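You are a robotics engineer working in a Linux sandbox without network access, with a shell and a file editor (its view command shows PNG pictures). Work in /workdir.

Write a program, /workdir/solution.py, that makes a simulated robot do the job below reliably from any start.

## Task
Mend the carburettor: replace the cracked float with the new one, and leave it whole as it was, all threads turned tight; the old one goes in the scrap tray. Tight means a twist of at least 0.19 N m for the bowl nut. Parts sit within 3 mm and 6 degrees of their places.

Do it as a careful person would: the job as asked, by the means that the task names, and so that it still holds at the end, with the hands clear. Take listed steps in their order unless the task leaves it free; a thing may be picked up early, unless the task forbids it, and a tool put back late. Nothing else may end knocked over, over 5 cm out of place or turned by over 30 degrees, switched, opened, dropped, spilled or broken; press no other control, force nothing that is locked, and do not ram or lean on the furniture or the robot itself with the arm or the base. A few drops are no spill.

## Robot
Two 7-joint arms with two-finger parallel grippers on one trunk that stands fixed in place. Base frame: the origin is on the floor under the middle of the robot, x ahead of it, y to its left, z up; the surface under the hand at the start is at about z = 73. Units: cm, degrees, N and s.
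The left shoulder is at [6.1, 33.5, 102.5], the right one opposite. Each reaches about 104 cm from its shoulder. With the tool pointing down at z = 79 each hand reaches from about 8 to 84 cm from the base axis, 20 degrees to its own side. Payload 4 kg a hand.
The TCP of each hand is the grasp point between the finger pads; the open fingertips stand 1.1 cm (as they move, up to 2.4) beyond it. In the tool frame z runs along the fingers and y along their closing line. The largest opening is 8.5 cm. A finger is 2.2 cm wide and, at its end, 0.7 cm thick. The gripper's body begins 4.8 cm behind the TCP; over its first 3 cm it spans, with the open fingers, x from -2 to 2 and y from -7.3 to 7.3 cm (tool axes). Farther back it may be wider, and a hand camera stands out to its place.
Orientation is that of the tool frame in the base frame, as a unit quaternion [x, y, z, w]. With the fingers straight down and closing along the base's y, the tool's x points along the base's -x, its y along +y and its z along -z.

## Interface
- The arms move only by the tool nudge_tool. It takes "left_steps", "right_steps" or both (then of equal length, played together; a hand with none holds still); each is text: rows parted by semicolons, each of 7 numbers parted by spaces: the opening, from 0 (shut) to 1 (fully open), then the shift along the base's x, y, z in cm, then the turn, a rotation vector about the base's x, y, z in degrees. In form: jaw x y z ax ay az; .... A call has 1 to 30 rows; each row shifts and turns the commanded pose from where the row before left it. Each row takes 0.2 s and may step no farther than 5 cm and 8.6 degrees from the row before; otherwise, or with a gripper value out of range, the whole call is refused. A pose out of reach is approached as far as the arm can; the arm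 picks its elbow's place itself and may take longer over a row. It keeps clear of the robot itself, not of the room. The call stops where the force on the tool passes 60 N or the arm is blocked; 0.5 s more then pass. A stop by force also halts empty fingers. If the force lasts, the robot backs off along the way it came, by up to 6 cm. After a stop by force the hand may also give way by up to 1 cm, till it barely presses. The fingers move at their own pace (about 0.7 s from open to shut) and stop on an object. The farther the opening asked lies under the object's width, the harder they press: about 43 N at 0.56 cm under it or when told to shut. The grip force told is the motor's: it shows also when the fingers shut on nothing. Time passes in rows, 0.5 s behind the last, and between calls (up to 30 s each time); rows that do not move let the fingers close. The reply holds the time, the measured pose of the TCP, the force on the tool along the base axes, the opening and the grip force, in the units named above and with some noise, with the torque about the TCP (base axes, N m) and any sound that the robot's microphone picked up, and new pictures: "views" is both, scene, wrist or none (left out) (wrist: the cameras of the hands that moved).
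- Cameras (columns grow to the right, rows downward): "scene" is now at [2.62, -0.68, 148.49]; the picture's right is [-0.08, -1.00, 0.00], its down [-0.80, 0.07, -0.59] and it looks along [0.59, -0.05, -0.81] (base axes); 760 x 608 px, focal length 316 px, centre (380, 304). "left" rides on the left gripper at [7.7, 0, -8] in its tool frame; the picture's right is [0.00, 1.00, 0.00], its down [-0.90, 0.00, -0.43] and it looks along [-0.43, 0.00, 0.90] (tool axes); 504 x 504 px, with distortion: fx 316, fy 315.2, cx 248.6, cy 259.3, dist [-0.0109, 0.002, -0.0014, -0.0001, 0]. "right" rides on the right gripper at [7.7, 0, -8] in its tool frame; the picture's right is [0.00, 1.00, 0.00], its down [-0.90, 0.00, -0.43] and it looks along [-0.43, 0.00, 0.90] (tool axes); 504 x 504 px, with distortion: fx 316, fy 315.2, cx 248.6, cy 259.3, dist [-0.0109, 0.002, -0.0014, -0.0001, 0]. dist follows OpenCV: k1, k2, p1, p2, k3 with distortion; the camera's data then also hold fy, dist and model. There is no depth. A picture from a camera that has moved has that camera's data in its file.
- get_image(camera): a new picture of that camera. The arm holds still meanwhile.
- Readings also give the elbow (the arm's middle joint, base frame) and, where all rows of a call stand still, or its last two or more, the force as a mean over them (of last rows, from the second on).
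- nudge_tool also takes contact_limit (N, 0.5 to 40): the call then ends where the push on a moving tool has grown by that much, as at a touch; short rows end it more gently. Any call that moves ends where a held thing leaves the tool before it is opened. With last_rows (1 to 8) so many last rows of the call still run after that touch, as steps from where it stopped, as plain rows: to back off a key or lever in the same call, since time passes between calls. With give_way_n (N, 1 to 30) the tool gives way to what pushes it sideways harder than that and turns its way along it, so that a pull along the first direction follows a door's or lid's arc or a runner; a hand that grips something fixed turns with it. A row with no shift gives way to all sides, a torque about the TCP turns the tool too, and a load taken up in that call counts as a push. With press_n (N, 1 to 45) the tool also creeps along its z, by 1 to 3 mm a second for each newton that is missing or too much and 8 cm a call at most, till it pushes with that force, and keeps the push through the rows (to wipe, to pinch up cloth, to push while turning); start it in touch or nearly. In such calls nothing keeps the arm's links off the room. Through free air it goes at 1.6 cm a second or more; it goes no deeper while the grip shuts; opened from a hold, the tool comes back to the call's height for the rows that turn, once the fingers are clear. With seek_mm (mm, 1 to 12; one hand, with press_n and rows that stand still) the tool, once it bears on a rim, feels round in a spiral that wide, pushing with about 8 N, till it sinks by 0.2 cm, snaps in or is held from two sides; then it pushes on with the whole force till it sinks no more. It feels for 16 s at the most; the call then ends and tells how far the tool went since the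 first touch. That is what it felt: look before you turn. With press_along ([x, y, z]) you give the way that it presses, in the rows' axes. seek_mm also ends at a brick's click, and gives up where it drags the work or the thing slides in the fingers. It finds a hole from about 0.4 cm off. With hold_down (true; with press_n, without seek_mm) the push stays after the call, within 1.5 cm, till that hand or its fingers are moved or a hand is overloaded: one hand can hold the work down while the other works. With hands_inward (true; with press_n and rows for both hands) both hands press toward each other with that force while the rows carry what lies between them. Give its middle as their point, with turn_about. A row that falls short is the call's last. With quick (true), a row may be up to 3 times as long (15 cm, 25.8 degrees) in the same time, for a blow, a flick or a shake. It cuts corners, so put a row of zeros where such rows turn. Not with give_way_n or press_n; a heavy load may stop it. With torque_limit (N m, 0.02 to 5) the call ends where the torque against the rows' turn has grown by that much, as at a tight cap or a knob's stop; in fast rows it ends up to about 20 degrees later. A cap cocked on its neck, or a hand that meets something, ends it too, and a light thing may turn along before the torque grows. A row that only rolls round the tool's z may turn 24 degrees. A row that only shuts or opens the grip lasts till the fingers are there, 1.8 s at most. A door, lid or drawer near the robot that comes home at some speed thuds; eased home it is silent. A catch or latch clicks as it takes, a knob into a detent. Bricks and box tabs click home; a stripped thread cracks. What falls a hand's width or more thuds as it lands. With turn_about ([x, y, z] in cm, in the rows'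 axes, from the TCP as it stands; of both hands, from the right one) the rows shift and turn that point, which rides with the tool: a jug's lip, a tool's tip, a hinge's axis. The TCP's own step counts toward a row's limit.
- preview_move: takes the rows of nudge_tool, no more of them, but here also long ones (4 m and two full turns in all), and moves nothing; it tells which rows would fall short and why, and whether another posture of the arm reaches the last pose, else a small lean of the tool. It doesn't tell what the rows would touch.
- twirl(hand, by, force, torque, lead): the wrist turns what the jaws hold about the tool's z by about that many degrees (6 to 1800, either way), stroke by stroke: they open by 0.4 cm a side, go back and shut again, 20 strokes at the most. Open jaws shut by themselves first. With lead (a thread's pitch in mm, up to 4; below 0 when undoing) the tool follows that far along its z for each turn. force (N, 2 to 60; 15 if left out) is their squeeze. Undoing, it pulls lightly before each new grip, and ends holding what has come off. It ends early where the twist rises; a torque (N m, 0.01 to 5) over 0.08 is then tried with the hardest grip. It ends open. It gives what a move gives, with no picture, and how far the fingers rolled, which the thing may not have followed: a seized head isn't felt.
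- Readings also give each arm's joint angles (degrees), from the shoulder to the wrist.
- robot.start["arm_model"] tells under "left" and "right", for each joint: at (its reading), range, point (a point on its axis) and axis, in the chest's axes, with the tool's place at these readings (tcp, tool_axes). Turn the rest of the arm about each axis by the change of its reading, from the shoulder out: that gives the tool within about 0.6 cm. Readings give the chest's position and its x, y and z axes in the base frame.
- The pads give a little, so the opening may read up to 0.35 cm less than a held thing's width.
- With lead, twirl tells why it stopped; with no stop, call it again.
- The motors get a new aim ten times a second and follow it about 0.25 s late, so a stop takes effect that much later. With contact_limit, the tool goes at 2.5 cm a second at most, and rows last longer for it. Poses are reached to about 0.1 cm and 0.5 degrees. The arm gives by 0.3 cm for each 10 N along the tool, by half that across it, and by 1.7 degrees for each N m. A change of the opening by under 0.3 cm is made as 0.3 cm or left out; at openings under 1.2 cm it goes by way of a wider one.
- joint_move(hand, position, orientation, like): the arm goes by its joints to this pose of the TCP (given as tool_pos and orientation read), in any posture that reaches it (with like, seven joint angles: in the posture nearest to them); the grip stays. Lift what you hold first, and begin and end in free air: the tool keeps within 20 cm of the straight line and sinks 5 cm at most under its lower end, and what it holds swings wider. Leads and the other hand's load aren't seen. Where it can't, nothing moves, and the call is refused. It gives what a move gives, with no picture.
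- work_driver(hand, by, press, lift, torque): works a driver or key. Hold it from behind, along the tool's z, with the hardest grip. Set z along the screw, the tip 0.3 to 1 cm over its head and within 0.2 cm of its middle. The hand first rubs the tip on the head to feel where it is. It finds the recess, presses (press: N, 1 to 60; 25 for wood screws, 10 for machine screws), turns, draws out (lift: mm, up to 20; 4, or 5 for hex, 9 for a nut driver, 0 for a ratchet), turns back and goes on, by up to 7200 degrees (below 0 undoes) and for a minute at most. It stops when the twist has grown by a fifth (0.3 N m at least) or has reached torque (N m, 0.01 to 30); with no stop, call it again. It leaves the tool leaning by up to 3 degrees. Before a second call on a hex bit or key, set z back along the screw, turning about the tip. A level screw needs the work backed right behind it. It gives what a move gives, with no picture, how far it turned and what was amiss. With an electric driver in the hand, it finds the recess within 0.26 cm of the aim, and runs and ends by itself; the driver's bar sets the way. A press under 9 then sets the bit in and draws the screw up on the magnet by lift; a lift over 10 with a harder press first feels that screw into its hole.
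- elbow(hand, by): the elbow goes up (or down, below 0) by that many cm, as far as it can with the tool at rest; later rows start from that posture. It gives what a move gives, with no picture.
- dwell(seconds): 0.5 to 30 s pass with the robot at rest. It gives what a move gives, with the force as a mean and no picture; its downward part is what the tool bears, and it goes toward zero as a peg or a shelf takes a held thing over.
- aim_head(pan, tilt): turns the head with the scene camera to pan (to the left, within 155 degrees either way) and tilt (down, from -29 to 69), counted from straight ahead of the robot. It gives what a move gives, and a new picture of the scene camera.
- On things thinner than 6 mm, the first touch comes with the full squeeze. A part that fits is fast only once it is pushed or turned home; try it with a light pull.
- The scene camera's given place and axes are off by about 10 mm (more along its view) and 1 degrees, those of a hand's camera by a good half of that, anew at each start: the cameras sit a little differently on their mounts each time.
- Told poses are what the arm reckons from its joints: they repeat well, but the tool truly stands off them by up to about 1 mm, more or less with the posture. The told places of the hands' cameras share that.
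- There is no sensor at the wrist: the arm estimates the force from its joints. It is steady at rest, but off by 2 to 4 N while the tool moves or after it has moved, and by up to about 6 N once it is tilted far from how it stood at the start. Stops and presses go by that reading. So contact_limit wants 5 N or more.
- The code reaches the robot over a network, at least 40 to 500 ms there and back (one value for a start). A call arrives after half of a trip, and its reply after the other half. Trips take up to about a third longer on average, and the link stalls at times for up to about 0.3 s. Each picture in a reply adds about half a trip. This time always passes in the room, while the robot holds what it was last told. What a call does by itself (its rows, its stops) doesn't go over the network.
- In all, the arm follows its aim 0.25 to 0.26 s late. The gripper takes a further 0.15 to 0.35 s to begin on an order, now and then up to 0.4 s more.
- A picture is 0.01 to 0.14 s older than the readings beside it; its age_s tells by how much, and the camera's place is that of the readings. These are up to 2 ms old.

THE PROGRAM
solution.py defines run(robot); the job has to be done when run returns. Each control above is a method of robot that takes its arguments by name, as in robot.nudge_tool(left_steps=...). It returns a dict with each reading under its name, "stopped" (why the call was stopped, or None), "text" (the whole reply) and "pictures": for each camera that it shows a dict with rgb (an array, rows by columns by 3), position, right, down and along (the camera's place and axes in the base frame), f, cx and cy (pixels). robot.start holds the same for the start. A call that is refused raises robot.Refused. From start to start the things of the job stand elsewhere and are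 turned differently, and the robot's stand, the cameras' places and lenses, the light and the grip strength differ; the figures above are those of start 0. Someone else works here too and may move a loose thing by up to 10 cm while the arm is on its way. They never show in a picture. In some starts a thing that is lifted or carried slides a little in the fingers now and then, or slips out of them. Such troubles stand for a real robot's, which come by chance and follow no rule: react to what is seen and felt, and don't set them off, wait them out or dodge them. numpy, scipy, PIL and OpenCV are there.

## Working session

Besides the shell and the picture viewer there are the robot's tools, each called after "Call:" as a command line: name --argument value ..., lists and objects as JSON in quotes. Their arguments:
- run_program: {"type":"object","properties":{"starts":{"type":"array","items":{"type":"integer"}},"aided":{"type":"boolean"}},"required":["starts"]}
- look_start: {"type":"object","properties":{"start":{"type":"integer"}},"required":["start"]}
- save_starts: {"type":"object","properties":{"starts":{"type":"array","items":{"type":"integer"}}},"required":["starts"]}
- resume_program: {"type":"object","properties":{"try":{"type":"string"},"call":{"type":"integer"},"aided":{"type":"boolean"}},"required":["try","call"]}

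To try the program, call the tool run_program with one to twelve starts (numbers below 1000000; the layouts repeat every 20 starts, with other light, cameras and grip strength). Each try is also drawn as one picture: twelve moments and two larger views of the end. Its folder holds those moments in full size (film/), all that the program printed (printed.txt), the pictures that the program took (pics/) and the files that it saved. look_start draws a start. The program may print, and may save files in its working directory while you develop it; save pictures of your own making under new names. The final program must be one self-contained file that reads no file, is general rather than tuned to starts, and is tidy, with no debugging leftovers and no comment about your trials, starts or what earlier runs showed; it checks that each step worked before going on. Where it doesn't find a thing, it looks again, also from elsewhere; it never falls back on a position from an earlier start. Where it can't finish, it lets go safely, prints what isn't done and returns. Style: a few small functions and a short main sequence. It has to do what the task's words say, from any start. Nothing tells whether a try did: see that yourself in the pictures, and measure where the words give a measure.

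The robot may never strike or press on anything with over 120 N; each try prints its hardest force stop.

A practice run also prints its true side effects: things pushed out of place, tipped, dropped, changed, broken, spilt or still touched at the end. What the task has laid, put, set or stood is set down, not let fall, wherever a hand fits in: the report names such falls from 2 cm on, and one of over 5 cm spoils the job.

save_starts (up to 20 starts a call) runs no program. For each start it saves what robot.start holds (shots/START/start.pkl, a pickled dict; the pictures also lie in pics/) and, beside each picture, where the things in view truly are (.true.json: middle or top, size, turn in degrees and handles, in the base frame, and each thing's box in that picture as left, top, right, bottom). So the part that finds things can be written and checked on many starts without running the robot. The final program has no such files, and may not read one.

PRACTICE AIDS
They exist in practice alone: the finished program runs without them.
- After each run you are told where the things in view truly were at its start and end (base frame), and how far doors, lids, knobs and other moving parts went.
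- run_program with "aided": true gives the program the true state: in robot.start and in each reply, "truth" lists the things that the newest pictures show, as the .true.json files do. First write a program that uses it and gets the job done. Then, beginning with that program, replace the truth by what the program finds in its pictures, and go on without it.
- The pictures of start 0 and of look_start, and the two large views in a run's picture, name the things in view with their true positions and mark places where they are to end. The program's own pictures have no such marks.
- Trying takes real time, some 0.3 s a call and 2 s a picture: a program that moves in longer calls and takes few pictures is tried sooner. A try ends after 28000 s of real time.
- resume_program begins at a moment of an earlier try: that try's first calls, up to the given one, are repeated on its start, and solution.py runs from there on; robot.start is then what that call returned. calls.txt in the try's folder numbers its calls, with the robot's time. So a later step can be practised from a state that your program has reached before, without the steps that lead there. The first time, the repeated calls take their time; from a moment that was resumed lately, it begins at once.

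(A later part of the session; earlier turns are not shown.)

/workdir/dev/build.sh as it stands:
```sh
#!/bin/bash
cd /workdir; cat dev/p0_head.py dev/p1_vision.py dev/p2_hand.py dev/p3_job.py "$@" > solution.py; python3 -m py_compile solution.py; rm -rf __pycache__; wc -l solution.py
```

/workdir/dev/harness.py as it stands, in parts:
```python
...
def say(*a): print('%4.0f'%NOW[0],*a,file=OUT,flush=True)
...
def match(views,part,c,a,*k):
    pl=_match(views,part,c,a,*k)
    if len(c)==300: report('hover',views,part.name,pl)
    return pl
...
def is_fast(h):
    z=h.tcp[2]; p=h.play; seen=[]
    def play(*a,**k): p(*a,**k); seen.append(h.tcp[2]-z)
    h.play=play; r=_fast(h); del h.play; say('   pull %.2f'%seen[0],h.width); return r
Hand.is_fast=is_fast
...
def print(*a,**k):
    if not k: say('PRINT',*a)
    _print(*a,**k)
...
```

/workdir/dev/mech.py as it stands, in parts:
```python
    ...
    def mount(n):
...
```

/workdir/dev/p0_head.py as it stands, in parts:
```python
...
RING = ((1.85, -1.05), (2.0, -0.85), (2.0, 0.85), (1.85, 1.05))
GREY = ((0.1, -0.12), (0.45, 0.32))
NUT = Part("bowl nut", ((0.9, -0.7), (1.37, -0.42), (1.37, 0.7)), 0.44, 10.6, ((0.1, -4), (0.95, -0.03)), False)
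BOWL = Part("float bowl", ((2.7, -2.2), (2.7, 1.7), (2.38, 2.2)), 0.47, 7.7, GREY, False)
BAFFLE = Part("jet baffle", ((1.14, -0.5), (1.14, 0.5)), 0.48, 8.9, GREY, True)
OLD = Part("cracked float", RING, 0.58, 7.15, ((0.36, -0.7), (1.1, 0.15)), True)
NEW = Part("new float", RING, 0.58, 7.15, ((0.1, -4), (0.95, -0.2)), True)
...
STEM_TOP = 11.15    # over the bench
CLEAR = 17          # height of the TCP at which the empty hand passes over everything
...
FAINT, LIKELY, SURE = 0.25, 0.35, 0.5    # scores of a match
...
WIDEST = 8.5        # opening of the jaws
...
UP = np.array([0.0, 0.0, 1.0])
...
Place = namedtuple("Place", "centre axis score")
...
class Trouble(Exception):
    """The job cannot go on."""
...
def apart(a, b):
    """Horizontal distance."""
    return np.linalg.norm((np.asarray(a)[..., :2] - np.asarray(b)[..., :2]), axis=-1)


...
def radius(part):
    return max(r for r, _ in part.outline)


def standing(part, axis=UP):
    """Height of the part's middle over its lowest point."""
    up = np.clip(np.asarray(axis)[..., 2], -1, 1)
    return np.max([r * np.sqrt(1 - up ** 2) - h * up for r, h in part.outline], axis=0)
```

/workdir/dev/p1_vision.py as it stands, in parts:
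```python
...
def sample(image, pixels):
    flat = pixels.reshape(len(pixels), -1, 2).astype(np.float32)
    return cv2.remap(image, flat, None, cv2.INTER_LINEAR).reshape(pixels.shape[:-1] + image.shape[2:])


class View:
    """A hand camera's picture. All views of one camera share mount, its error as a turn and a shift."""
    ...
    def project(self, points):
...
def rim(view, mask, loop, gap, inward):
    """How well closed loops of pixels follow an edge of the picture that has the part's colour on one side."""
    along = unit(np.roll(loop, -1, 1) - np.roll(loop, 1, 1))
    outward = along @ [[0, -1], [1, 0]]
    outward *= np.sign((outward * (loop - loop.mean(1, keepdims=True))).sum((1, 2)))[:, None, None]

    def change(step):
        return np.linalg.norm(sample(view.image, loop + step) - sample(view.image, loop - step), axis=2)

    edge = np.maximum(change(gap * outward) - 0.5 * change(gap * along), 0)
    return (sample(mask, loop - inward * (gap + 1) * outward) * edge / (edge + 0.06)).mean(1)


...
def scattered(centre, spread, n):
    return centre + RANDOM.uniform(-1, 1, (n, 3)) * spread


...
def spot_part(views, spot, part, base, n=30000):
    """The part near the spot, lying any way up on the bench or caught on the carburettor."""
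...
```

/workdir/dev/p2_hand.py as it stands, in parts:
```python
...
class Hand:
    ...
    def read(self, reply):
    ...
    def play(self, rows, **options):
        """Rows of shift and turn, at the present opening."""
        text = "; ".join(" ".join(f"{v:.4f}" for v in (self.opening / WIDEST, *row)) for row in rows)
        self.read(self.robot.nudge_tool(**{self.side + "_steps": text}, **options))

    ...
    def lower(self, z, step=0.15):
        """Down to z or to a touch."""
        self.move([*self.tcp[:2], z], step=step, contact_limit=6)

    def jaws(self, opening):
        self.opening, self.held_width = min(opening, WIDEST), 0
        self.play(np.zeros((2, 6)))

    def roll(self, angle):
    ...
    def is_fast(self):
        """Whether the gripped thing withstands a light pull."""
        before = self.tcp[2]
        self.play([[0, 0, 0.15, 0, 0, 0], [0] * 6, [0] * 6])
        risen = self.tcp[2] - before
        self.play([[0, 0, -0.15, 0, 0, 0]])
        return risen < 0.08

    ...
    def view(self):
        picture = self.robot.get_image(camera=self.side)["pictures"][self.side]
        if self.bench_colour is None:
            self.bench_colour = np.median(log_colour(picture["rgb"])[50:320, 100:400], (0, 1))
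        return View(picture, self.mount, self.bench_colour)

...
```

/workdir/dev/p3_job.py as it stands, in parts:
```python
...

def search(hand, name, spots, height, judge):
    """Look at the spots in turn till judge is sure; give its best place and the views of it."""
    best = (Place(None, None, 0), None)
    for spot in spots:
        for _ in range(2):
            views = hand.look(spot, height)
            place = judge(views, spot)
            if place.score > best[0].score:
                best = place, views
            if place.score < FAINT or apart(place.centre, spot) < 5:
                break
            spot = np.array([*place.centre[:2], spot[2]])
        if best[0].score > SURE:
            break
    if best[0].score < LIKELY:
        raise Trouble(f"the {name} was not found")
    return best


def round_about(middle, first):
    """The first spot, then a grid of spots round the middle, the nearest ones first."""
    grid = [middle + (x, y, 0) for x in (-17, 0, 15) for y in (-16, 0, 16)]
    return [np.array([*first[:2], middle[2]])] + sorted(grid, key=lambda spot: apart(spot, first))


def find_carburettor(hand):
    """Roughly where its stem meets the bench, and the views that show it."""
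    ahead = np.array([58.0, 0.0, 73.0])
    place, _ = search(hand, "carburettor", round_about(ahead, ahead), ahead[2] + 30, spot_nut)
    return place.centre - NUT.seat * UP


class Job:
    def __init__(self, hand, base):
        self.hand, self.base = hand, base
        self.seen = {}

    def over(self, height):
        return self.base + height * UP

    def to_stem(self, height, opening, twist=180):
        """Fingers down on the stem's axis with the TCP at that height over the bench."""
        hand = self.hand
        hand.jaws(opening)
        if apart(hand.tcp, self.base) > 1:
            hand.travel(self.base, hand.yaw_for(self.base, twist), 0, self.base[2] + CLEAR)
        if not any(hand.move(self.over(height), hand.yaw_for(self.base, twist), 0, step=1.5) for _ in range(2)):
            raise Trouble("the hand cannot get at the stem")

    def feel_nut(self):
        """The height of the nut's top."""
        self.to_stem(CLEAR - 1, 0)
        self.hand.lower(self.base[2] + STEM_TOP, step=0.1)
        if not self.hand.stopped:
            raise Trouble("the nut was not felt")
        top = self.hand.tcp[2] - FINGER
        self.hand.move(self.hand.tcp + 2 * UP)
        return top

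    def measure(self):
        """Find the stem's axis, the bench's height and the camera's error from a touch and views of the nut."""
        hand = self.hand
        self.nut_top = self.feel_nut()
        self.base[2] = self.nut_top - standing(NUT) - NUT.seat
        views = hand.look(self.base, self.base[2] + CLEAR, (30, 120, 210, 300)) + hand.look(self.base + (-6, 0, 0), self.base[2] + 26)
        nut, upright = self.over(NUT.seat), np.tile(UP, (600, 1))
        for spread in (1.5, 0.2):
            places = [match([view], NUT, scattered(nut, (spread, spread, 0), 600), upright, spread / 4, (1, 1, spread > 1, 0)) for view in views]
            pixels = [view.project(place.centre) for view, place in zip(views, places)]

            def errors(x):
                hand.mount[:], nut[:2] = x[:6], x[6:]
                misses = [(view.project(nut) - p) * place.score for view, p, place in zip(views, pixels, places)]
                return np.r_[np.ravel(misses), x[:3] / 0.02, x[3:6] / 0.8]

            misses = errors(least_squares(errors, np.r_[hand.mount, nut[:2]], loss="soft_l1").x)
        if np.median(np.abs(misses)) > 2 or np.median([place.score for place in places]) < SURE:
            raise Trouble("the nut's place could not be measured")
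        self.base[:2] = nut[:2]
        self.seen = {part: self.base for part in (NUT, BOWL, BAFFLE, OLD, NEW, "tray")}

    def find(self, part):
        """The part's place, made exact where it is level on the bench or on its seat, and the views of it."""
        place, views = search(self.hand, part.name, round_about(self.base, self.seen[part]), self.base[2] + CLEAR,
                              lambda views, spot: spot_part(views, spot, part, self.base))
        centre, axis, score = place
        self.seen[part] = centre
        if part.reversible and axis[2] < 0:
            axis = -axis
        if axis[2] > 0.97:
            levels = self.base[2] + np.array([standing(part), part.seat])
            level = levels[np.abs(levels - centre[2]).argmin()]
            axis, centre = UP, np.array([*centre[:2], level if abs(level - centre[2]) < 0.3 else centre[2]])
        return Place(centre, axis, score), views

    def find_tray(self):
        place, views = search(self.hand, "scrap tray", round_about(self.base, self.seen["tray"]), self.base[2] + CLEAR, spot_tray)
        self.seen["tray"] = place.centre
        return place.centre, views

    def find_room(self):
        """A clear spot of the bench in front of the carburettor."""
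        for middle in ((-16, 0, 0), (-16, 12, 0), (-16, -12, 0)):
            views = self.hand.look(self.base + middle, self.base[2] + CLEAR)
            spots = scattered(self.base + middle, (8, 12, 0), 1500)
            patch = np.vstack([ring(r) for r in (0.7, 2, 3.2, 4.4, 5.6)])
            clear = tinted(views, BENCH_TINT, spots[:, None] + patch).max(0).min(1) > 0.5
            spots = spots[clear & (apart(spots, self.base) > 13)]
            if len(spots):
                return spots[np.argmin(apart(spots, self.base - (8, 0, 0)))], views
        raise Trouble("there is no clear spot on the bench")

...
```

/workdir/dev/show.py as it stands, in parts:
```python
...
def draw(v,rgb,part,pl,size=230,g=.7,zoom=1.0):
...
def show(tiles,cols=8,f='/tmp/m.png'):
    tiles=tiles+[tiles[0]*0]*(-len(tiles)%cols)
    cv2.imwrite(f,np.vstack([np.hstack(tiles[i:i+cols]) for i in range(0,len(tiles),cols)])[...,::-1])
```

Call:
run_program --starts '[0]' --aided true

```text
start 0: the program ran to its end; ended at 1016 s after 494 calls; force stops 0; side effects: none; picture: runs/021_start0/film.png
truly, at the start (base frame, cm): new float middle [70.4, -9.2, 74.0], turned 51.0 degrees; float bowl middle [59.2, -5.0, 80.7], turned -90.0 degrees; bowl nut middle [59.2, -5.0, 83.6], turned -90.0 degrees; scrap tray top [71.2, 7.0, 73.4], turned -90.0 degrees; flange nut middle [57.9, 21.0, 74.8], turned -90.0 degrees; stem seal middle [57.9, 25.5, 74.8], turned -90.0 degrees; variator boss middle [56.7, -26.0, 74.9], turned -90.0 degrees; outer valve spring middle [63.6, 25.0, 75.9], turned -90.0 degrees; spring seat middle [57.9, 30.3, 75.2], turned -90.0 degrees; inner valve spring middle [63.6, 30.3, 75.9], turned -90.0 degrees; plate slide middle [62.2, -25.9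, 73.8], turned -90.0 degrees; rocker carrier middle [69.5, 23.2, 75.1], turned -90.0 degrees; scrap tray middle [71.2, 7.0, 74.2], turned -90.0 degrees
truly, at the end (base frame, cm): new float middle [70.4, -9.2, 74.0], turned 51.0 degrees; float bowl middle [59.2, -5.0, 80.7], turned -90.0 degrees; bowl nut middle [59.2, -5.0, 84.2], turned 123.0 degrees; scrap tray top [71.2, 7.0, 73.4], turned -90.0 degrees; roller weight middle [56.7, -50.0, 74.7], turned -90.0 degrees; roller weight middle [56.7, -54.5, 74.7], turned -90.0 degrees; spring seat middle [57.9, 52.7, 75.2], turned -90.0 degrees; roller weight middle [56.7, -59.0, 74.7], turned -90.0 degrees; spring seat middle [57.9, 30.3, 75.2], turned -90.0 degrees; lapped cylinder head middle [64.1, 41.6, 80.6], turned -90.0 degrees; roller weight middle [61.7, -50.0, 74.7], turned -90.0 degrees; roller holder middle [59.2, -54.5, 73.5], turned -90.0 degrees
Not done: the nut does not come undone.
```

```bash
cd /workdir; cat runs/021_start0/dev.txt | cut -c1-150
```

```text
  15 nut 3 bowl nut 0.44 [59.03 -5.47 84.05] tilt 0 err [-0.17 -0.47  0.45] 0
  28 nut 7 bowl nut 0.42 [59.26 -5.03 83.87] tilt 0 err [ 0.06 -0.03  0.27] 0
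  41 nut 11 bowl nut 0.43 [59.37 -4.89 84.02] tilt 0 err [0.17 0.11 0.42] 0
  55 nut 15 bowl nut 0.42 [59.37 -5.01 83.9 ] tilt 0 err [ 0.17 -0.01  0.3 ] 0
  69 nut 19 bowl nut 0.45 [59.09 -5.34 83.87] tilt 0 err [-0.11 -0.34  0.27] 0
  82 nut 23 bowl nut 0.42 [59.27 -5.1  83.83] tilt 0 err [ 0.07 -0.1   0.23] 0
  96 nut 27 bowl nut 0.45 [59.41 -5.38 84.3 ] tilt 0 err [ 0.21 -0.38  0.7 ] 0
 110 nut 31 bowl nut 0.42 [59.35 -5.01 84.  ] tilt 0 err [ 0.15 -0.01  0.4 ] 0
 124 nut 35 bowl nut 0.28 [59.67 27.4  80.76] tilt 0 err [ 0.47 32.4  -2.84] 0
 137 nut 39 bowl nut 0.28 [64.97 24.97 81.08] tilt 0 err [ 5.77 29.97 -2.52] 0
 152 nut 43 bowl nut 0.25 [56.82 15.93 79.69] tilt 0 err [-2.38 20.93 -3.91] 0
 167 nut 47 bowl nut 0.29 [59.57 27.54 80.57] tilt 0 err [ 0.37 32.54 -3.03] 0
 182 nut 51 bowl nut 0.42 [59.28 -5.08 83.94] tilt 0 err [ 0.08 -0.08  0.34] 0
 196 nut 55 bowl nut 0.43 [59.23 -5.09 83.92] tilt 0 err [ 0.03 -0.09  0.32] 0
 210 nut 59 bowl nut 0.30 [61.27 27.2  83.11] tilt 0 err [ 2.07 32.2  -0.49] 0
 224 nut 63 bowl nut 0.30 [65.24 24.83 80.81] tilt 0 err [ 6.04 29.83 -2.79] 0
 240 nut 67 bowl nut 0.42 [59.26 -5.85 84.29] tilt 0 err [ 0.06 -0.85  0.69] 0
 255 nut 71 bowl nut 0.41 [59.38 -5.06 84.04] tilt 0 err [ 0.18 -0.06  0.44] 0
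 269 nut 75 bowl nut 0.28 [53.79 26.53 80.75] tilt 0 err [-5.41 31.53 -2.85] 0
 283 nut 79 bowl nut 0.31 [56.7  30.97 80.34] tilt 0 err [-2.5  35.97 -3.26] 0
 302 nut 83 bowl nut 0.30 [59.08 16.74 86.23] tilt 0 err [-0.12 21.74  2.63] 0
 316 nut 87 bowl nut 0.26 [57.19 22.12 83.92] tilt 0 err [-2.01 27.12  0.32] 0
 330 nut 91 bowl nut 0.32 [58.19 -4.57 83.33] tilt 0 err [-1.01  0.43 -0.27] 0
 344 nut 95 bowl nut 0.30 [60.53 14.9  83.44] tilt 0 err [ 1.33 19.9  -0.16] 0
 358 nut 99 bowl nut 0.27 [57.33 21.73 84.26] tilt 0 err [-1.87 26.73  0.66] 0
 374 nut 103 bowl nut 0.34 [59.78 -5.89 80.95] tilt 0 err [ 0.58 -0.89 -2.65] 0
 387 nut 107 bowl nut 0.31 [58.16 -4.68 82.6 ] tilt 0 err [-1.04  0.32 -1.  ] 0
 402 nut 111 bowl nut 0.25 [57.18 21.85 84.15] tilt 0 err [-2.02 26.85  0.55] 0
 415 nut 115 bowl nut 0.26 [57.27 22.5  85.5 ] tilt 0 err [-1.93 27.5   1.9 ] 0
 431 nut 119 bowl nut 0.31 [58.08 -5.87 84.11] tilt 0 err [-1.12 -0.87  0.51] 0
 446 nut 123 bowl nut 0.31 [59.35 -6.17 82.36] tilt 0 err [ 0.15 -1.17 -1.24] 0
 460 nut 127 bowl nut 0.36 [59.11 -4.88 83.92] tilt 0 err [-0.09  0.12  0.32] 0
 474 nut 131 bowl nut 0.31 [58.11 -4.79 82.49] tilt 0 err [-1.09  0.21 -1.11] 0
 488 nut 135 bowl nut 0.29 [58.31 20.68 84.12] tilt 0 err [-0.89 25.68  0.52] 0
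 502 nut 139 bowl nut 0.23 [56.48 23.48 83.06] tilt 0 err [-2.72 28.48 -0.54] 0
 518 nut 143 bowl nut 0.34 [57.97 -6.74 84.13] tilt 0 err [-1.23 -1.74  0.53] 0
 533 nut 147 bowl nut 0.31 [59.9  -6.35 80.87] tilt 0 err [ 0.7  -1.35 -2.73] 0
 548 nut 151 bowl nut 0.34 [55.26 26.69 80.05] tilt 0 err [-3.94 31.69 -3.55] 0
 562 nut 155 bowl nut 0.30 [54.94 21.3  87.95] tilt 0 err [-4.26 26.3   4.35] 0
 578 nut top 84.30
 609 measure right [59.14 -5.09 73.  ] [-0.27 -0.43  0.55] [-0.69 -0.09  1.13]
 631    pull 0.00 2.69
 647    pull 0.00 2.75
 663    pull 0.00 2.72
 680    pull 0.00 2.69
 696    pull 0.00 2.75
 712    pull 0.00 2.72
 728    pull 0.00 2.69
 744    pull 0.00 2.72
 760    pull 0.09 2.72
 776    pull 0.05 2.65
 792    pull 0.12 2.72
 809    pull 0.05 2.72
 824    pull 0.05 2.69
 841    pull 0.05 2.69
 857    pull 0.03 2.72
 873    pull 0.07 2.72
 889    pull 0.13 2.69
 905    pull 0.04 2.69
 921    pull 0.08 2.72
 937    pull 0.04 2.72
 953    pull 0.07 2.69
 969    pull 0.08 2.72
 985    pull 0.06 2.72
1001    pull 0.07 2.65
1007 PRINT Not done: the nut does not come undone.
```

```bash
cd /workdir; python3 - <<'EOF'
s=open('dev/p3_job.py').read()
a=s.index("def search("); b=s.index("def round_about")
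s=s[:a]+'''def search(name, spots, look, judge):
    """Look at the spots in turn till judge is sure; give its best place and the views of it."""
    best = (Place(None, None, 0), None)
    for spot in spots:
        for _ in range(2):
            views = look(spot)
            place = judge(views, spot)
            if place.score > best[0].score:
                best = place, views
            if place.score < FAINT or apart(place.centre, spot) < 5:
                break
            spot = np.array([*place.centre[:2], spot[2]])
        if best[0].score > SURE:
            break
    if best[0].score < LIKELY:
        raise Trouble(f"the {name} was not found")
    return best


'''+s[b:]
a=s.index("def find_carburettor"); b=s.index("class Job")
s=s[:a]+'''def find_carburettor(hand):
    """Roughly where its stem meets the bench. The views face one way, so that the camera's error is the same in each."""
    def look(spot):
        return [view for y in (-6, 6) for view in hand.look(spot + (0, y, 0), spot[2] + 30, (180,))]

    ahead = np.array([58.0, 0.0, 73.0])
    return search("carburettor", round_about(ahead, ahead), look, spot_nut)[0].centre - NUT.seat * UP


def calibrate(views, mount, nut, spread):
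    """Correct the camera's mount and the nut's x and y till all views agree; tell whether they do."""
    free = (1, 1, spread > 1, 0)
    places = [match([view], NUT, scattered(nut, (spread, spread, 0), 900), np.tile(UP, (900, 1)), spread / 5, free) for view in views]
    pixels = [view.project(place.centre) for view, place in zip(views, places)]

    def errors(x):
        mount[:], nut[:2] = x[:6], x[6:]
        misses = [(view.project(nut) - p) * place.score for view, p, place in zip(views, pixels, places)]
        return np.r_[np.ravel(misses), x[:3] / 0.02, x[3:6] / 0.8]

    misses = errors(least_squares(errors, np.r_[mount, nut[:2]], loss="soft_l1").x)
    return np.median(np.abs(misses)) < 1.5 and np.median([place.score for place in places]) > SURE


'''+s[b:]
a=s.index("    def measure"); b=s.index("    def find(self")
s=s[:a]+'''    def look(self, spot):
        return self.hand.look(spot, self.base[2] + CLEAR)

    def measure(self):
        """Find the stem's axis, the bench's height and the camera's error from views of the nut and a touch."""
        hand, nut = self.hand, self.over(NUT.seat)
        views = hand.look(self.base - (6, 0, 0), self.base[2] + 26) + hand.look(self.base, self.base[2] + CLEAR, (30, 120, 210, 300))
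        calibrate(views, hand.mount, nut, 2.5)
        self.base[:2] = nut[:2]
        self.nut_top = self.feel_nut()
        nut[2] = self.nut_top - standing(NUT)
        if not (calibrate(views, hand.mount, nut, 1.5) and calibrate(views, hand.mount, nut, 0.3)):
            raise Trouble("the nut's place could not be measured")
        self.base = nut - NUT.seat * UP
        self.seen = {thing: self.base for thing in (NUT, BOWL, BAFFLE, OLD, NEW, "tray")}

'''+s[b:]
s=s.replace('''search(self.hand, part.name, round_about(self.base, self.seen[part]), self.base[2] + CLEAR,
                              lambda''','''search(part.name, round_about(self.base, self.seen[part]), self.look,
                              lambda''')
s=s.replace('''search(self.hand, "scrap tray", round_about(self.base, self.seen["tray"]), self.base[2] + CLEAR, spot_tray)''','''search("scrap tray", round_about(self.base, self.seen["tray"]), self.look, spot_tray)''')
s=s.replace("self.hand.look(self.base + middle, self.base[2] + CLEAR)","self.look(self.base + middle)")
s=s.replace("self.to_stem(CLEAR - 1, 0)\n        self.hand.lower(self.base[2] + STEM_TOP, step=0.1)","self.to_stem(CLEAR, 0)\n        self.hand.lower(self.base[2] + STEM_TOP - 0.5, step=0.1)")
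open('dev/p3_job.py','w').write(s)
s=open('dev/p2_hand.py').read()
s=s.replace("0.15, 0, 0, 0], [0] * 6","0.2, 0, 0, 0], [0] * 6").replace("[[0, 0, -0.15, 0, 0, 0]]","[[0, 0, -0.2, 0, 0, 0]]").replace("risen < 0.08","risen < 0.04")
s=s.replace('''        self.opening, self.held_width = min(opening, WIDEST), 0
        self.play(np.zeros((2, 6)))
''','''        if opening != self.opening:
            self.opening, self.held_width = min(opening, WIDEST), 0
            self.play(np.zeros((2, 6)))
''')
open('dev/p2_hand.py','w').write(s)
s=open('dev/harness.py').read()
s=s.replace("say('   pull %.2f'%seen[0],h.width)","say('   pull %.2f'%seen[0],h.width,h.tcp)")
open('dev/harness.py','w').write(s)
EOF
dev/build.sh dev/harness.py
```

```text
763 solution.py
```

Call:
run_program --starts '[0]' --aided true

```text
start 0: the program ran to its end; ended at 1337 s after 659 calls; force stops 0; side effects: none; picture: runs/022_start0/film.png
truly, at the start (base frame, cm): new float middle [70.4, -9.2, 74.0], turned 51.0 degrees; float bowl middle [59.2, -5.0, 80.7], turned -90.0 degrees; bowl nut middle [59.2, -5.0, 83.6], turned -90.0 degrees; scrap tray top [71.2, 7.0, 73.4], turned -90.0 degrees; flange nut middle [57.9, 21.0, 74.8], turned -90.0 degrees; stem seal middle [57.9, 25.5, 74.8], turned -90.0 degrees; variator boss middle [56.7, -26.0, 74.9], turned -90.0 degrees; outer valve spring middle [63.6, 25.0, 75.9], turned -90.0 degrees; spring seat middle [57.9, 30.3, 75.2], turned -90.0 degrees; inner valve spring middle [63.6, 30.3, 75.9], turned -90.0 degrees; plate slide middle [62.2, -25.9, 73.8], turned -90.0 degrees; rocker carrier middle [69.5, 23.2, 75.1], turned -90.0 degrees; scrap tray middle [71.2, 7.0, 74.2], turned -90.0 degrees
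truly, at the end (base frame, cm): new float middle [59.2, -5.1, 80.1], turned 69.0 degrees; float bowl middle [47.9, -12.2, 75.2], turned -92.0 degrees; jet baffle middle [59.2, -5.0, 82.0], turned -5.0 degrees; bowl nut middle [46.1, -5.0, 73.7], turned 139.0 degrees; cracked float middle [71.0, 6.8, 74.4], turned -76.0 degrees; scrap tray top [71.2, 7.0, 73.4], turned -90.0 degrees; roller weight middle [56.7, -50.0, 74.7], turned -90.0 degrees; roller weight middle [56.7, -54.5, 74.7], turned -90.0 degrees; spring seat middle [57.9, 52.7, 75.2], turned -90.0 degrees; roller weight middle [56.7, -59.0, 74.7], turned -90.0 degrees; spring seat middle [57.9, 30.3, 75.2], turned -90.0 degrees; lapped cylinder head middle [64.1, 41.6, 80.6], turned -90.0 degrees; roller weight middle [61.7, -50.0, 74.7], turned -90.0 degrees; roller holder middle [59.2, -54.5, 73.5], turned -90.0 degrees
jet baffle: something is in the fingers' way
jet baffle: something is in the fingers' way
jet baffle: something is in the fingers' way
jet baffle: the fingers did not close on it
jet baffle: something is in the fingers' way
Not done: the jet baffle could not be brought to its place.
```

```bash
cd /workdir; cat runs/022_start0/dev.txt | cut -c1-150 | head -120
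```

```text
   9 nut 2 bowl nut 0.67 [59.17 -4.89 83.46] tilt 0 err [-0.03  0.11 -0.14] 0
  14 nut 5 bowl nut 0.51 [59.21 -4.85 83.59] tilt 0 err [ 0.01  0.15 -0.01] 0
  26 nut 8 bowl nut 0.72 [58.1  -4.66 82.67] tilt 0 err [-1.1   0.34 -0.93] 0
  71 nut top 84.29
  71 measure right [59.14 -5.09 72.99] [-0.41 -0.34  0.44] [-0.71 -0.13  1.15]
  90    pull 0.00 2.69 [58.98 -4.99 85.58]
 105    pull 0.00 2.75 [59.01 -5.02 85.6 ]
 120    pull 0.00 2.72 [59.09 -5.02 85.49]
 135    pull 0.00 2.69 [59.1  -5.03 85.56]
 150    pull 0.00 2.75 [59.06 -5.02 85.59]
 164    pull 0.00 2.72 [59.04 -5.   85.55]
 179    pull 0.00 2.69 [59.09 -5.04 85.55]
 194    pull 0.00 2.72 [59.08 -5.03 85.45]
 210    pull 0.00 2.72 [59.08 -5.05 85.53]
 226    pull 0.19 2.65 [59.13 -5.02 85.48]
 241    pull 0.07 2.72 [59.12 -5.06 85.52]
 255 part 20 bowl nut 0.85 [59.15 -5.09 84.24] tilt 1 err [-0.05 -0.09  0.04] 0
 255 grip twist 180 lean 0 up 0 [0.   0.   1.79]
 276 hover 25 bowl nut 0.86 [59.14 -5.11 84.24] tilt 0 err [-0.06 -0.11  0.04] 0
 294 put bowl nut True miss [0.04 0.07 0.03] lean 0
 313 part 29 float bowl 0.70 [59.13 -5.06 80.72] tilt 1 err [-0.07 -0.06  0.02] 0
 313 grip twist 180 lean 0 up 0 [0.   0.   1.32]
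 334 hover 34 float bowl 0.69 [59.18 -5.05 80.69] tilt 0 err [-0.02 -0.05 -0.01] 0
 352 put float bowl True miss [-0.    0.09 -0.05] lean 0
 370 part 38 jet baffle 0.63 [59.15 -5.09 81.91] tilt 1 err [-0.05 -0.09  0.01] 0
 370 grip twist 180 lean 0 up 0 [0.   0.   1.99]
 390 hover 43 jet baffle 0.67 [59.15 -5.04 81.89] tilt 0 err [-0.05 -0.04 -0.01] 0
 406 put jet baffle True miss [ 0.   -0.02 -0.01] lean 0
 425 part 47 cracked float 0.71 [59.14 -5.07 80.25] tilt 5 err [-0.06 -0.07  0.15] 0
 425 grip twist 180 lean 0 up 0 [0.   0.   1.55]
 438 tray 51 scrap tray 0.12 [68.88  5.12 73.39] tilt 0 err [-2.32 -1.88 -0.81] 0
 448 tray 55 scrap tray 0.11 [68.85  5.03 73.39] tilt 0 err [-2.35 -1.97 -0.81] 0
 459 tray 59 scrap tray 0.83 [71.07  6.33 73.39] tilt 0 err [-0.13 -0.67 -0.81] 0
 470 tray 63 scrap tray 0.94 [71.06  6.77 73.39] tilt 0 err [-0.14 -0.23 -0.81] 0
 477 hover 65 cracked float 0.71 [59.11 -5.07 80.14] tilt 0 err [-0.09 -0.07  0.04] 0
 494 put cracked float True miss [ 0.01 -0.    0.35] lean -15
 513 part 69 cracked float 0.66 [71.01  6.71 74.46] tilt 6 err [ 0.01 -0.09  0.06] 0
 525 tray 73 scrap tray 0.93 [71.04  6.7  73.39] tilt 0 err [-0.16 -0.3  -0.81] 0
 535 part 77 new float 0.90 [70.35 -9.33 74.17] tilt 2 err [-0.05 -0.13  0.17] 0
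 548 part 81 new float 0.91 [70.36 -9.31 74.18] tilt 1 err [-0.04 -0.11  0.18] 0
 548 grip twist 180 lean -5 up -5 [-0.09 -0.    1.55]
 558 hover 83 new float 0.90 [70.38 -9.34 74.04] tilt 0 err [-0.02 -0.14  0.04] 0
 581 put new float True miss [ 0.06 -0.05 -0.09] lean -5
 600 part 87 new float 0.86 [59.17 -5.16 80.15] tilt 2 err [-0.03 -0.06  0.05] 0
 612 part 91 jet baffle 0.82 [47.68  1.72 73.6 ] tilt 4 err [-0.02 -0.08  0.1 ] 0
 612 grip twist 180 lean 0 up 0 [0.   0.   1.99]
 622 hover 93 jet baffle 0.82 [47.67  1.72 73.49] tilt 0 err [-0.03 -0.08 -0.01] 0
 639 put jet baffle True miss [-0.02  0.01  0.06] lean -0
 657 part 97 jet baffle 0.49 [59.2  -5.04 82.16] tilt 174 err [-0.   -0.04  0.16] 0
 668 part 101 jet baffle 0.48 [59.19 -5.02 82.18] tilt 172 err [-0.01 -0.02  0.18] 0
 680 part 105 jet baffle 0.57 [61.82 -7.8  73.56] tilt 98 err [ 2.62 -2.8  -8.44] 0
 692 part 109 jet baffle 0.51 [59.17 -5.02 82.36] tilt 153 err [-0.03 -0.02  0.36] 0
 692 grip twist 240 lean 20 up -79 [0.34 0.   1.67]
 711 hover 114 jet baffle 0.46 [61.61 -7.8  73.56] tilt 82 err [ 2.41 -2.8  -8.44] 0
 714 PRINT jet baffle: something is in the fingers' way
 731 part 118 jet baffle 0.53 [59.2  -5.04 82.18] tilt 173 err [-0.   -0.04  0.18] 0
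 742 part 122 jet baffle 0.48 [59.15 -5.05 82.22] tilt 5 err [-0.05 -0.05  0.22] 0
 742 grip twist 200 lean 0 up 0 [0.   0.   1.99]
 750 hover 124 jet baffle 0.39 [59.02 -5.02 81.89] tilt 0 err [-0.18 -0.02 -0.11] 0
 765 put jet baffle True miss [0.08 0.04 0.  ] lean -0
 783 part 128 jet baffle 0.49 [59.11 -5.11 82.18] tilt 8 err [-0.09 -0.11  0.18] 0
 794 part 132 jet baffle 0.49 [59.14 -5.08 82.18] tilt 5 err [-0.06 -0.08  0.18] 0
 807 part 136 jet baffle 0.58 [61.82 -7.77 73.56] tilt 82 err [ 2.62 -2.77 -8.44] 0
 818 part 140 jet baffle 0.50 [59.18 -5.04 82.11] tilt 10 err [-0.02 -0.04  0.11] 0
 818 grip twist 240 lean 20 up -79 [0.34 0.   1.67]
 841 hover 145 jet baffle 0.44 [61.52 -7.67 73.56] tilt 82 err [ 2.32 -2.67 -8.44] 0
 844 PRINT jet baffle: something is in the fingers' way
 861 part 149 jet baffle 0.53 [59.15 -5.05 82.4 ] tilt 24 err [-0.05 -0.05  0.4 ] 0
 872 part 153 jet baffle 0.48 [59.18 -5.08 82.17] tilt 5 err [-0.02 -0.08  0.17] 0
 872 grip twist 230 lean 5 up 29 [0.09 0.   1.67]
 893 hover 158 jet baffle 0.39 [59.11 -5.04 82.4 ] tilt 24 err [-0.09 -0.04  0.4 ] 0
 912 put jet baffle True miss [0.04 0.01 0.81] lean 29
 930 part 162 jet baffle 0.82 [47.86  1.34 73.62] tilt 5 err [-0.04 -0.06  0.12] 0
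 930 grip twist 150 lean 0 up 0 [0.   0.   1.99]
 939 hover 164 jet baffle 0.84 [47.86  1.31 73.49] tilt 0 err [-0.04 -0.09 -0.01] 0
 959    stop nudge_tool stopped in row 2 (right hand): it sank and bears again, or is held from two sides; the commanded pose is now t
 959 put jet baffle True miss [-0.16 -0.1   0.  ] lean -1
 977 part 168 jet baffle 0.49 [59.17 -5.09 82.18] tilt 8 err [-0.03 -0.09  0.18] 0
 988 part 172 jet baffle 0.48 [59.16 -5.12 82.15] tilt 179 err [-0.04 -0.12  0.15] 0
1002 part 176 jet baffle 0.56 [61.84 -7.81 73.51] tilt 81 err [ 2.64 -2.81 -8.49] 0
1013 part 180 jet baffle 0.51 [59.14 -5.05 82.38] tilt 26 err [-0.06 -0.05  0.38] 0
1013 grip twist 240 lean 15 up -86 [0.26 0.   1.67]
1036 hover 185 jet baffle 0.50 [61.75 -7.81 73.51] tilt 81 err [ 2.55 -2.81 -8.49] 0
1039 PRINT jet baffle: something is in the fingers' way
1056 part 189 jet baffle 0.54 [59.15 -5.07 82.46] tilt 159 err [-0.05 -0.07  0.46] 0
1067 part 193 jet baffle 0.48 [59.13 -5.12 82.16] tilt 6 err [-0.07 -0.12  0.16] 0
1067 grip twist 220 lean 0 up 21 [0.   0.   1.67]
1088 hover 198 jet baffle 0.37 [59.2  -5.1  82.46] tilt 21 err [-0.   -0.1   0.46] 0
1106 put jet baffle True miss [-0.02 -0.1   0.82] lean 22
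1123 part 202 jet baffle 0.82 [48.35  1.85 73.66] tilt 9 err [-0.05 -0.05  0.16] 0
1123 grip twist 190 lean 0 up 0 [0.   0.   1.99]
1132 hover 204 jet baffle 0.80 [48.4   1.81 73.49] tilt 0 err [ 0.   -0.09 -0.01] 0
1139 PRINT jet baffle: the fingers did not close on it
1158 part 208 jet baffle 0.81 [53.41 -3.45 73.57] tilt 4 err [-0.09 -0.05  0.07] 0
1171 part 212 jet baffle 0.81 [53.4  -3.39 73.65] tilt 8 err [-0.1   0.01  0.15] 0
1171 grip twist 40 lean 10 up 10 [0.17 0.   2.15]
1188 hover 217 jet baffle 0.71 [53.53 -3.44 73.49] tilt 0 err [ 0.03 -0.04 -0.01] 0
1207 put jet baffle True miss [-0.06 -0.07  0.09] lean 10
1225 part 221 jet baffle 0.81 [47.84  1.68 73.68] tilt 9 err [-0.06 -0.02  0.18] 0
1225 grip twist 170 lean 0 up 0 [0.   0.   1.99]
1234 hover 223 jet baffle 0.83 [47.84  1.62 73.49] tilt 0 err [-0.06 -0.08 -0.01] 0
1251 put jet baffle True miss [-0.01  0.02  0.06] lean -0
1269 part 227 jet baffle 0.49 [59.17 -5.05 82.16] tilt 5 err [-0.03 -0.05  0.16] 0
1281 part 231 jet baffle 0.50 [59.12 -5.09 82.18] tilt 8 err [-0.08 -0.09  0.18] 0
1292 part 235 jet baffle 0.57 [61.81 -7.75 73.5 ] tilt 98 err [ 2.61 -2.75 -8.5 ] 0
1304 part 239 jet baffle 0.52 [59.17 -5.03 82.43] tilt 26 err [-0.03 -0.03  0.43] 0
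1304 grip twist 240 lean 15 up -84 [0.26 0.   1.67]
1322 hover 244 jet baffle 0.45 [61.64 -7.78 73.5 ] tilt 82 err [ 2.44 -2.78 -8.5 ] 0
1326 PRINT jet baffle: something is in the fingers' way
1329 PRINT Not done: the jet baffle could not be brought to its place.
```

```bash
cd /workdir; cat > dev/v.py <<'EOF'
# usage: v.py run id id ... [r]  (r: rerun the matcher)
for f in ('p0_head','p1_vision','show'): exec(open(f'dev/{f}.py').read())
tiles=[]; rerun='r' in sys.argv; zoom=next((float(a[1:]) for a in sys.argv if a[0]=='z'),1.0)
for a in sys.argv[1:]:
    if '_start' in a: log=pickle.load(open(f'runs/{a}/log.pkl','rb')); continue
    if not a.isdigit(): continue
    e=log[int(a)]; V=[View(log[i]['pic'],e['mount'],log[i]['ref']) for i in e['ids']]; p=PARTS[e['name']]; pl=Place(*e['place'])
    if rerun and e['kind']=='part': pl=spot_part(V,e['spot'],p,e['base']); print(a,pl,e['truth'])
    tiles+=[draw(v,log[i]['pic']['rgb'],p,pl,zoom=zoom) for v,i in zip(V,e['ids'])]
show(tiles,6)
EOF
python3 dev/v.py 022_start0 97 109 105 212 38 69 z1.3
```

```text
(no output)
```

View /tmp/m.png

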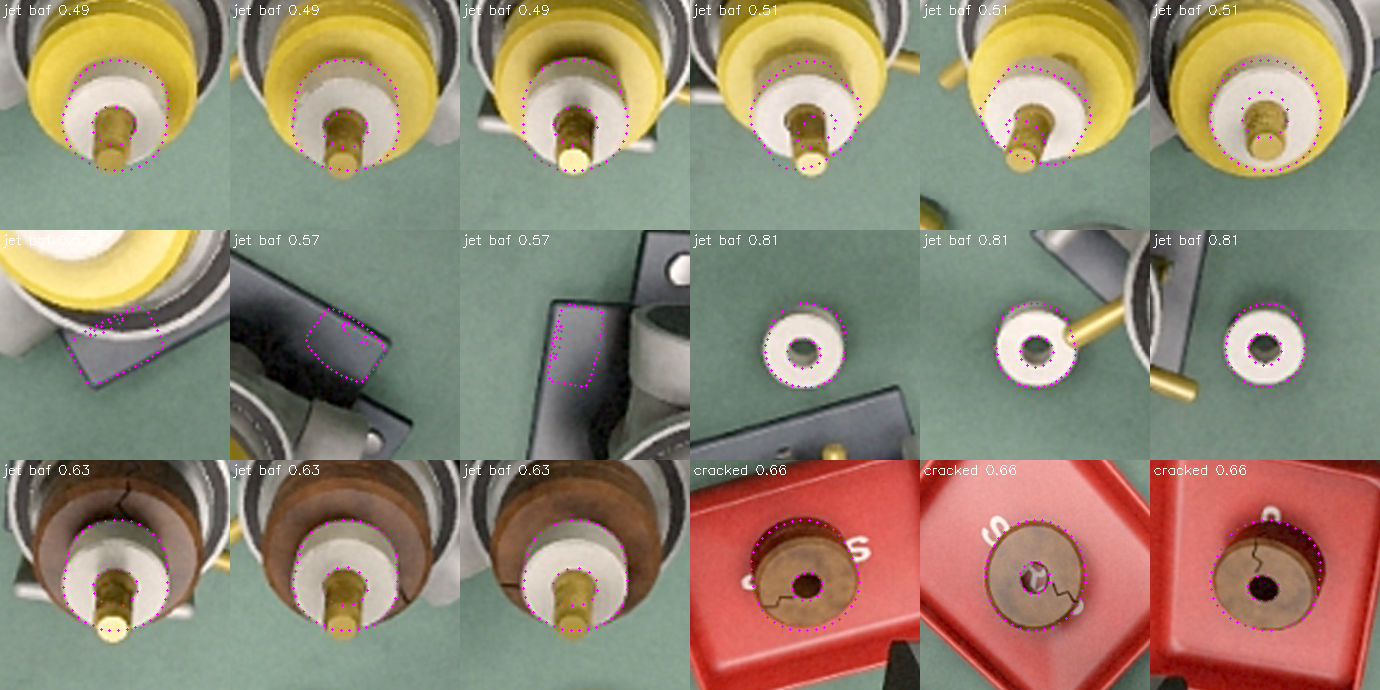

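```bash
cd /workdir; nproc; free -g | head -2; cat > dev/ev.py <<'EOF'
# offline: true score, error and best false score of spot_part on logged views
import os; os.environ['OMP_NUM_THREADS']=os.environ['OPENBLAS_NUM_THREADS']='1'
for f in ('p0_head','p1_vision','show'): exec(open(f'dev/{f}.py').read())
cv2.setNumThreads(1)
from multiprocessing import Pool
import collections
runs=[d for a in sys.argv[1:] if a[0].isdigit() for d in sorted(glob.glob(f'runs/{a}*'))]
_ag=agreement; BAN=[None]
def agreement(view,mask,part,c,a,s):
    r=_ag(view,mask,part,c,a,s)
    return r if BAN[0] is None else r*(np.linalg.norm(c-BAN[0],axis=1)>radius(part)+.8)
def one(d):
    log=pickle.load(open(d+'/log.pkl','rb')); out=[]; seen=set()
    for k,e in enumerate(log):
        if e['kind']!='part' or not e['truth']: continue
        t=e['truth']; c=np.array(t['centre']); key=(e['name'],*np.round(c),*np.round(e['spot'][:2]/3))
        if key in seen: continue
        seen.add(key); V=[View(log[i]['pic'],e['mount'],log[i]['ref']) for i in e['ids']]; p=PARTS[e['name']]
        BAN[0]=None; pl=spot_part(V,e['spot'],p,e['base']); BAN[0]=c; fp=spot_part(V,e['spot'],p,e['base']) if 'nofp' not in sys.argv else Place(c,UP,0)
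        tilt=np.degrees(np.arccos(pl.axis[2])); dt=abs(tilt-t['tilt'])
        if p.reversible: dt=min(dt,abs(180-tilt-t['tilt']))
        where='far' if apart(c,e['spot'])>7 else 'stem' if apart(c,e['base'])<.5 else 'carb' if apart(c,e['base'])<8 else 'bench'
        out.append((d[5:],k,p.name,where,pl.score,pl.centre-c,dt,fp.score,fp.centre-e['base'],t['tilt']))
    return out
with Pool(os.cpu_count()) as P: R=sum(P.map(one,runs,1),[])
G=collections.defaultdict(list)
for r in R: G[r[2],r[3]].append(r)
for k in sorted(G):
    g=G[k]; ok=[r for r in g if np.linalg.norm(r[5])<.6 and r[6]<20]
    q=lambda x:np.percentile(x,[0,50,100]) if len(x) else ''
    print(k,len(ok),'/',len(g),'score',q([r[4] for r in ok]),'dz',q([r[5][2] for r in ok]),'dtilt',q([r[6] for r in ok])[1:],'false',q([r[7] for r in g])[1:])
for r in R:
    if r[3]!='far' and (np.linalg.norm(r[5])>=.6 or r[6]>=20): print('MISS',r[0],r[1],r[2],r[3],'%.2f'%r[4],r[5],'dt %.0f tilt %d'%(r[6],r[9]))
for r in sorted(R,key=lambda r:-r[7])[:5]: print('FALSE',r[0],r[1],r[2],'%.2f'%r[7],r[8])
EOF
python3 - <<'EOF'
s=open('/workdir/dev/p0_head.py').read()
s=s.replace('GREY = ((0.1, -0.12), (0.45, 0.32))\n','')
s=s.replace('7.7, GREY, False','7.7, ((0.1, -0.1), (0.45, 0.3)), False').replace('8.9, GREY, True','8.9, ((0.12, -0.4), (0.5, 0.2)), True')
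open('/workdir/dev/p0_head.py','w').write(s)
s=open('/workdir/dev/p1_vision.py').read()
s=s.replace("""    edge = np.maximum(change(gap * outward) - 0.5 * change(gap * along), 0)
    return (sample(mask, loop - inward * (gap + 1) * outward) * edge / (edge + 0.06)).mean(1)""","""    edge = np.maximum(change(gap * outward) - 0.5 * change(gap * along), 0) ** 1.5
    return (sample(mask, loop - inward * (gap + 1) * outward) * edge / (edge + 0.02)).mean(1)""")
open('/workdir/dev/p1_vision.py','w').write(s)
EOF
time python3 dev/ev.py 022
```

```text
2
               total        used        free      shared  buff/cache   available
Mem:               3           0           3           0           0           3
('bowl nut', 'stem') 1 / 1 score [0.9 0.9 0.9] dz [0.04 0.04 0.04] dtilt [1.69 1.69] false [0.61 0.61]
('cracked float', 'bench') 1 / 1 score [0.7 0.7 0.7] dz [0.03 0.03 0.03] dtilt [6.48 6.48] false [0.36 0.36]
('cracked float', 'stem') 1 / 1 score [0.75 0.75 0.75] dz [0.15 0.15 0.15] dtilt [4.56 4.56] false [0.28 0.28]
('float bowl', 'stem') 1 / 1 score [0.73 0.73 0.73] dz [0.02 0.02 0.02] dtilt [1.28 1.28] false [0.36 0.36]
('jet baffle', 'bench') 2 / 2 score [0.87 0.87 0.87] dz [0.11 0.12 0.13] dtilt [6.77 8.26] false [0.44 0.45]
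('jet baffle', 'carb') 1 / 1 score [0.87 0.87 0.87] dz [0.18 0.18 0.18] dtilt [10.31 10.31] false [0.53 0.53]
('jet baffle', 'far') 1 / 2 score [0.86 0.86 0.86] dz [0.08 0.08 0.08] dtilt [2.83 2.83] false [0.49 0.5 ]
('jet baffle', 'stem') 2 / 2 score [0.71 0.72 0.72] dz [0.1  0.11 0.12] dtilt [2.46 2.77] false [0.55 0.56]
('new float', 'bench') 1 / 1 score [0.96 0.96 0.96] dz [0.19 0.19 0.19] dtilt [1.02 1.02] false [0.35 0.35]
('new float', 'far') 1 / 1 score [0.95 0.95 0.95] dz [0.18 0.18 0.18] dtilt [1.77 1.77] false [0.37 0.37]
('new float', 'stem') 1 / 1 score [0.9 0.9 0.9] dz [0.06 0.06 0.06] dtilt [2.61 2.61] false [0.36 0.36]
FALSE 022_start0 20 bowl nut 0.61 [12.18 -4.69  1.15]
FALSE 022_start0 109 jet baffle 0.56 [ 0.14 -3.61  4.51]
FALSE 022_start0 38 jet baffle 0.54 [-0.04 -3.66  4.65]
FALSE 022_start0 212 jet baffle 0.53 [-1.95  3.02  3.81]
FALSE 022_start0 105 jet baffle 0.50 [ 2.65 -2.74  0.5 ]
real	0m42.385s
user	0m37.896s
sys	0m4.468s
```

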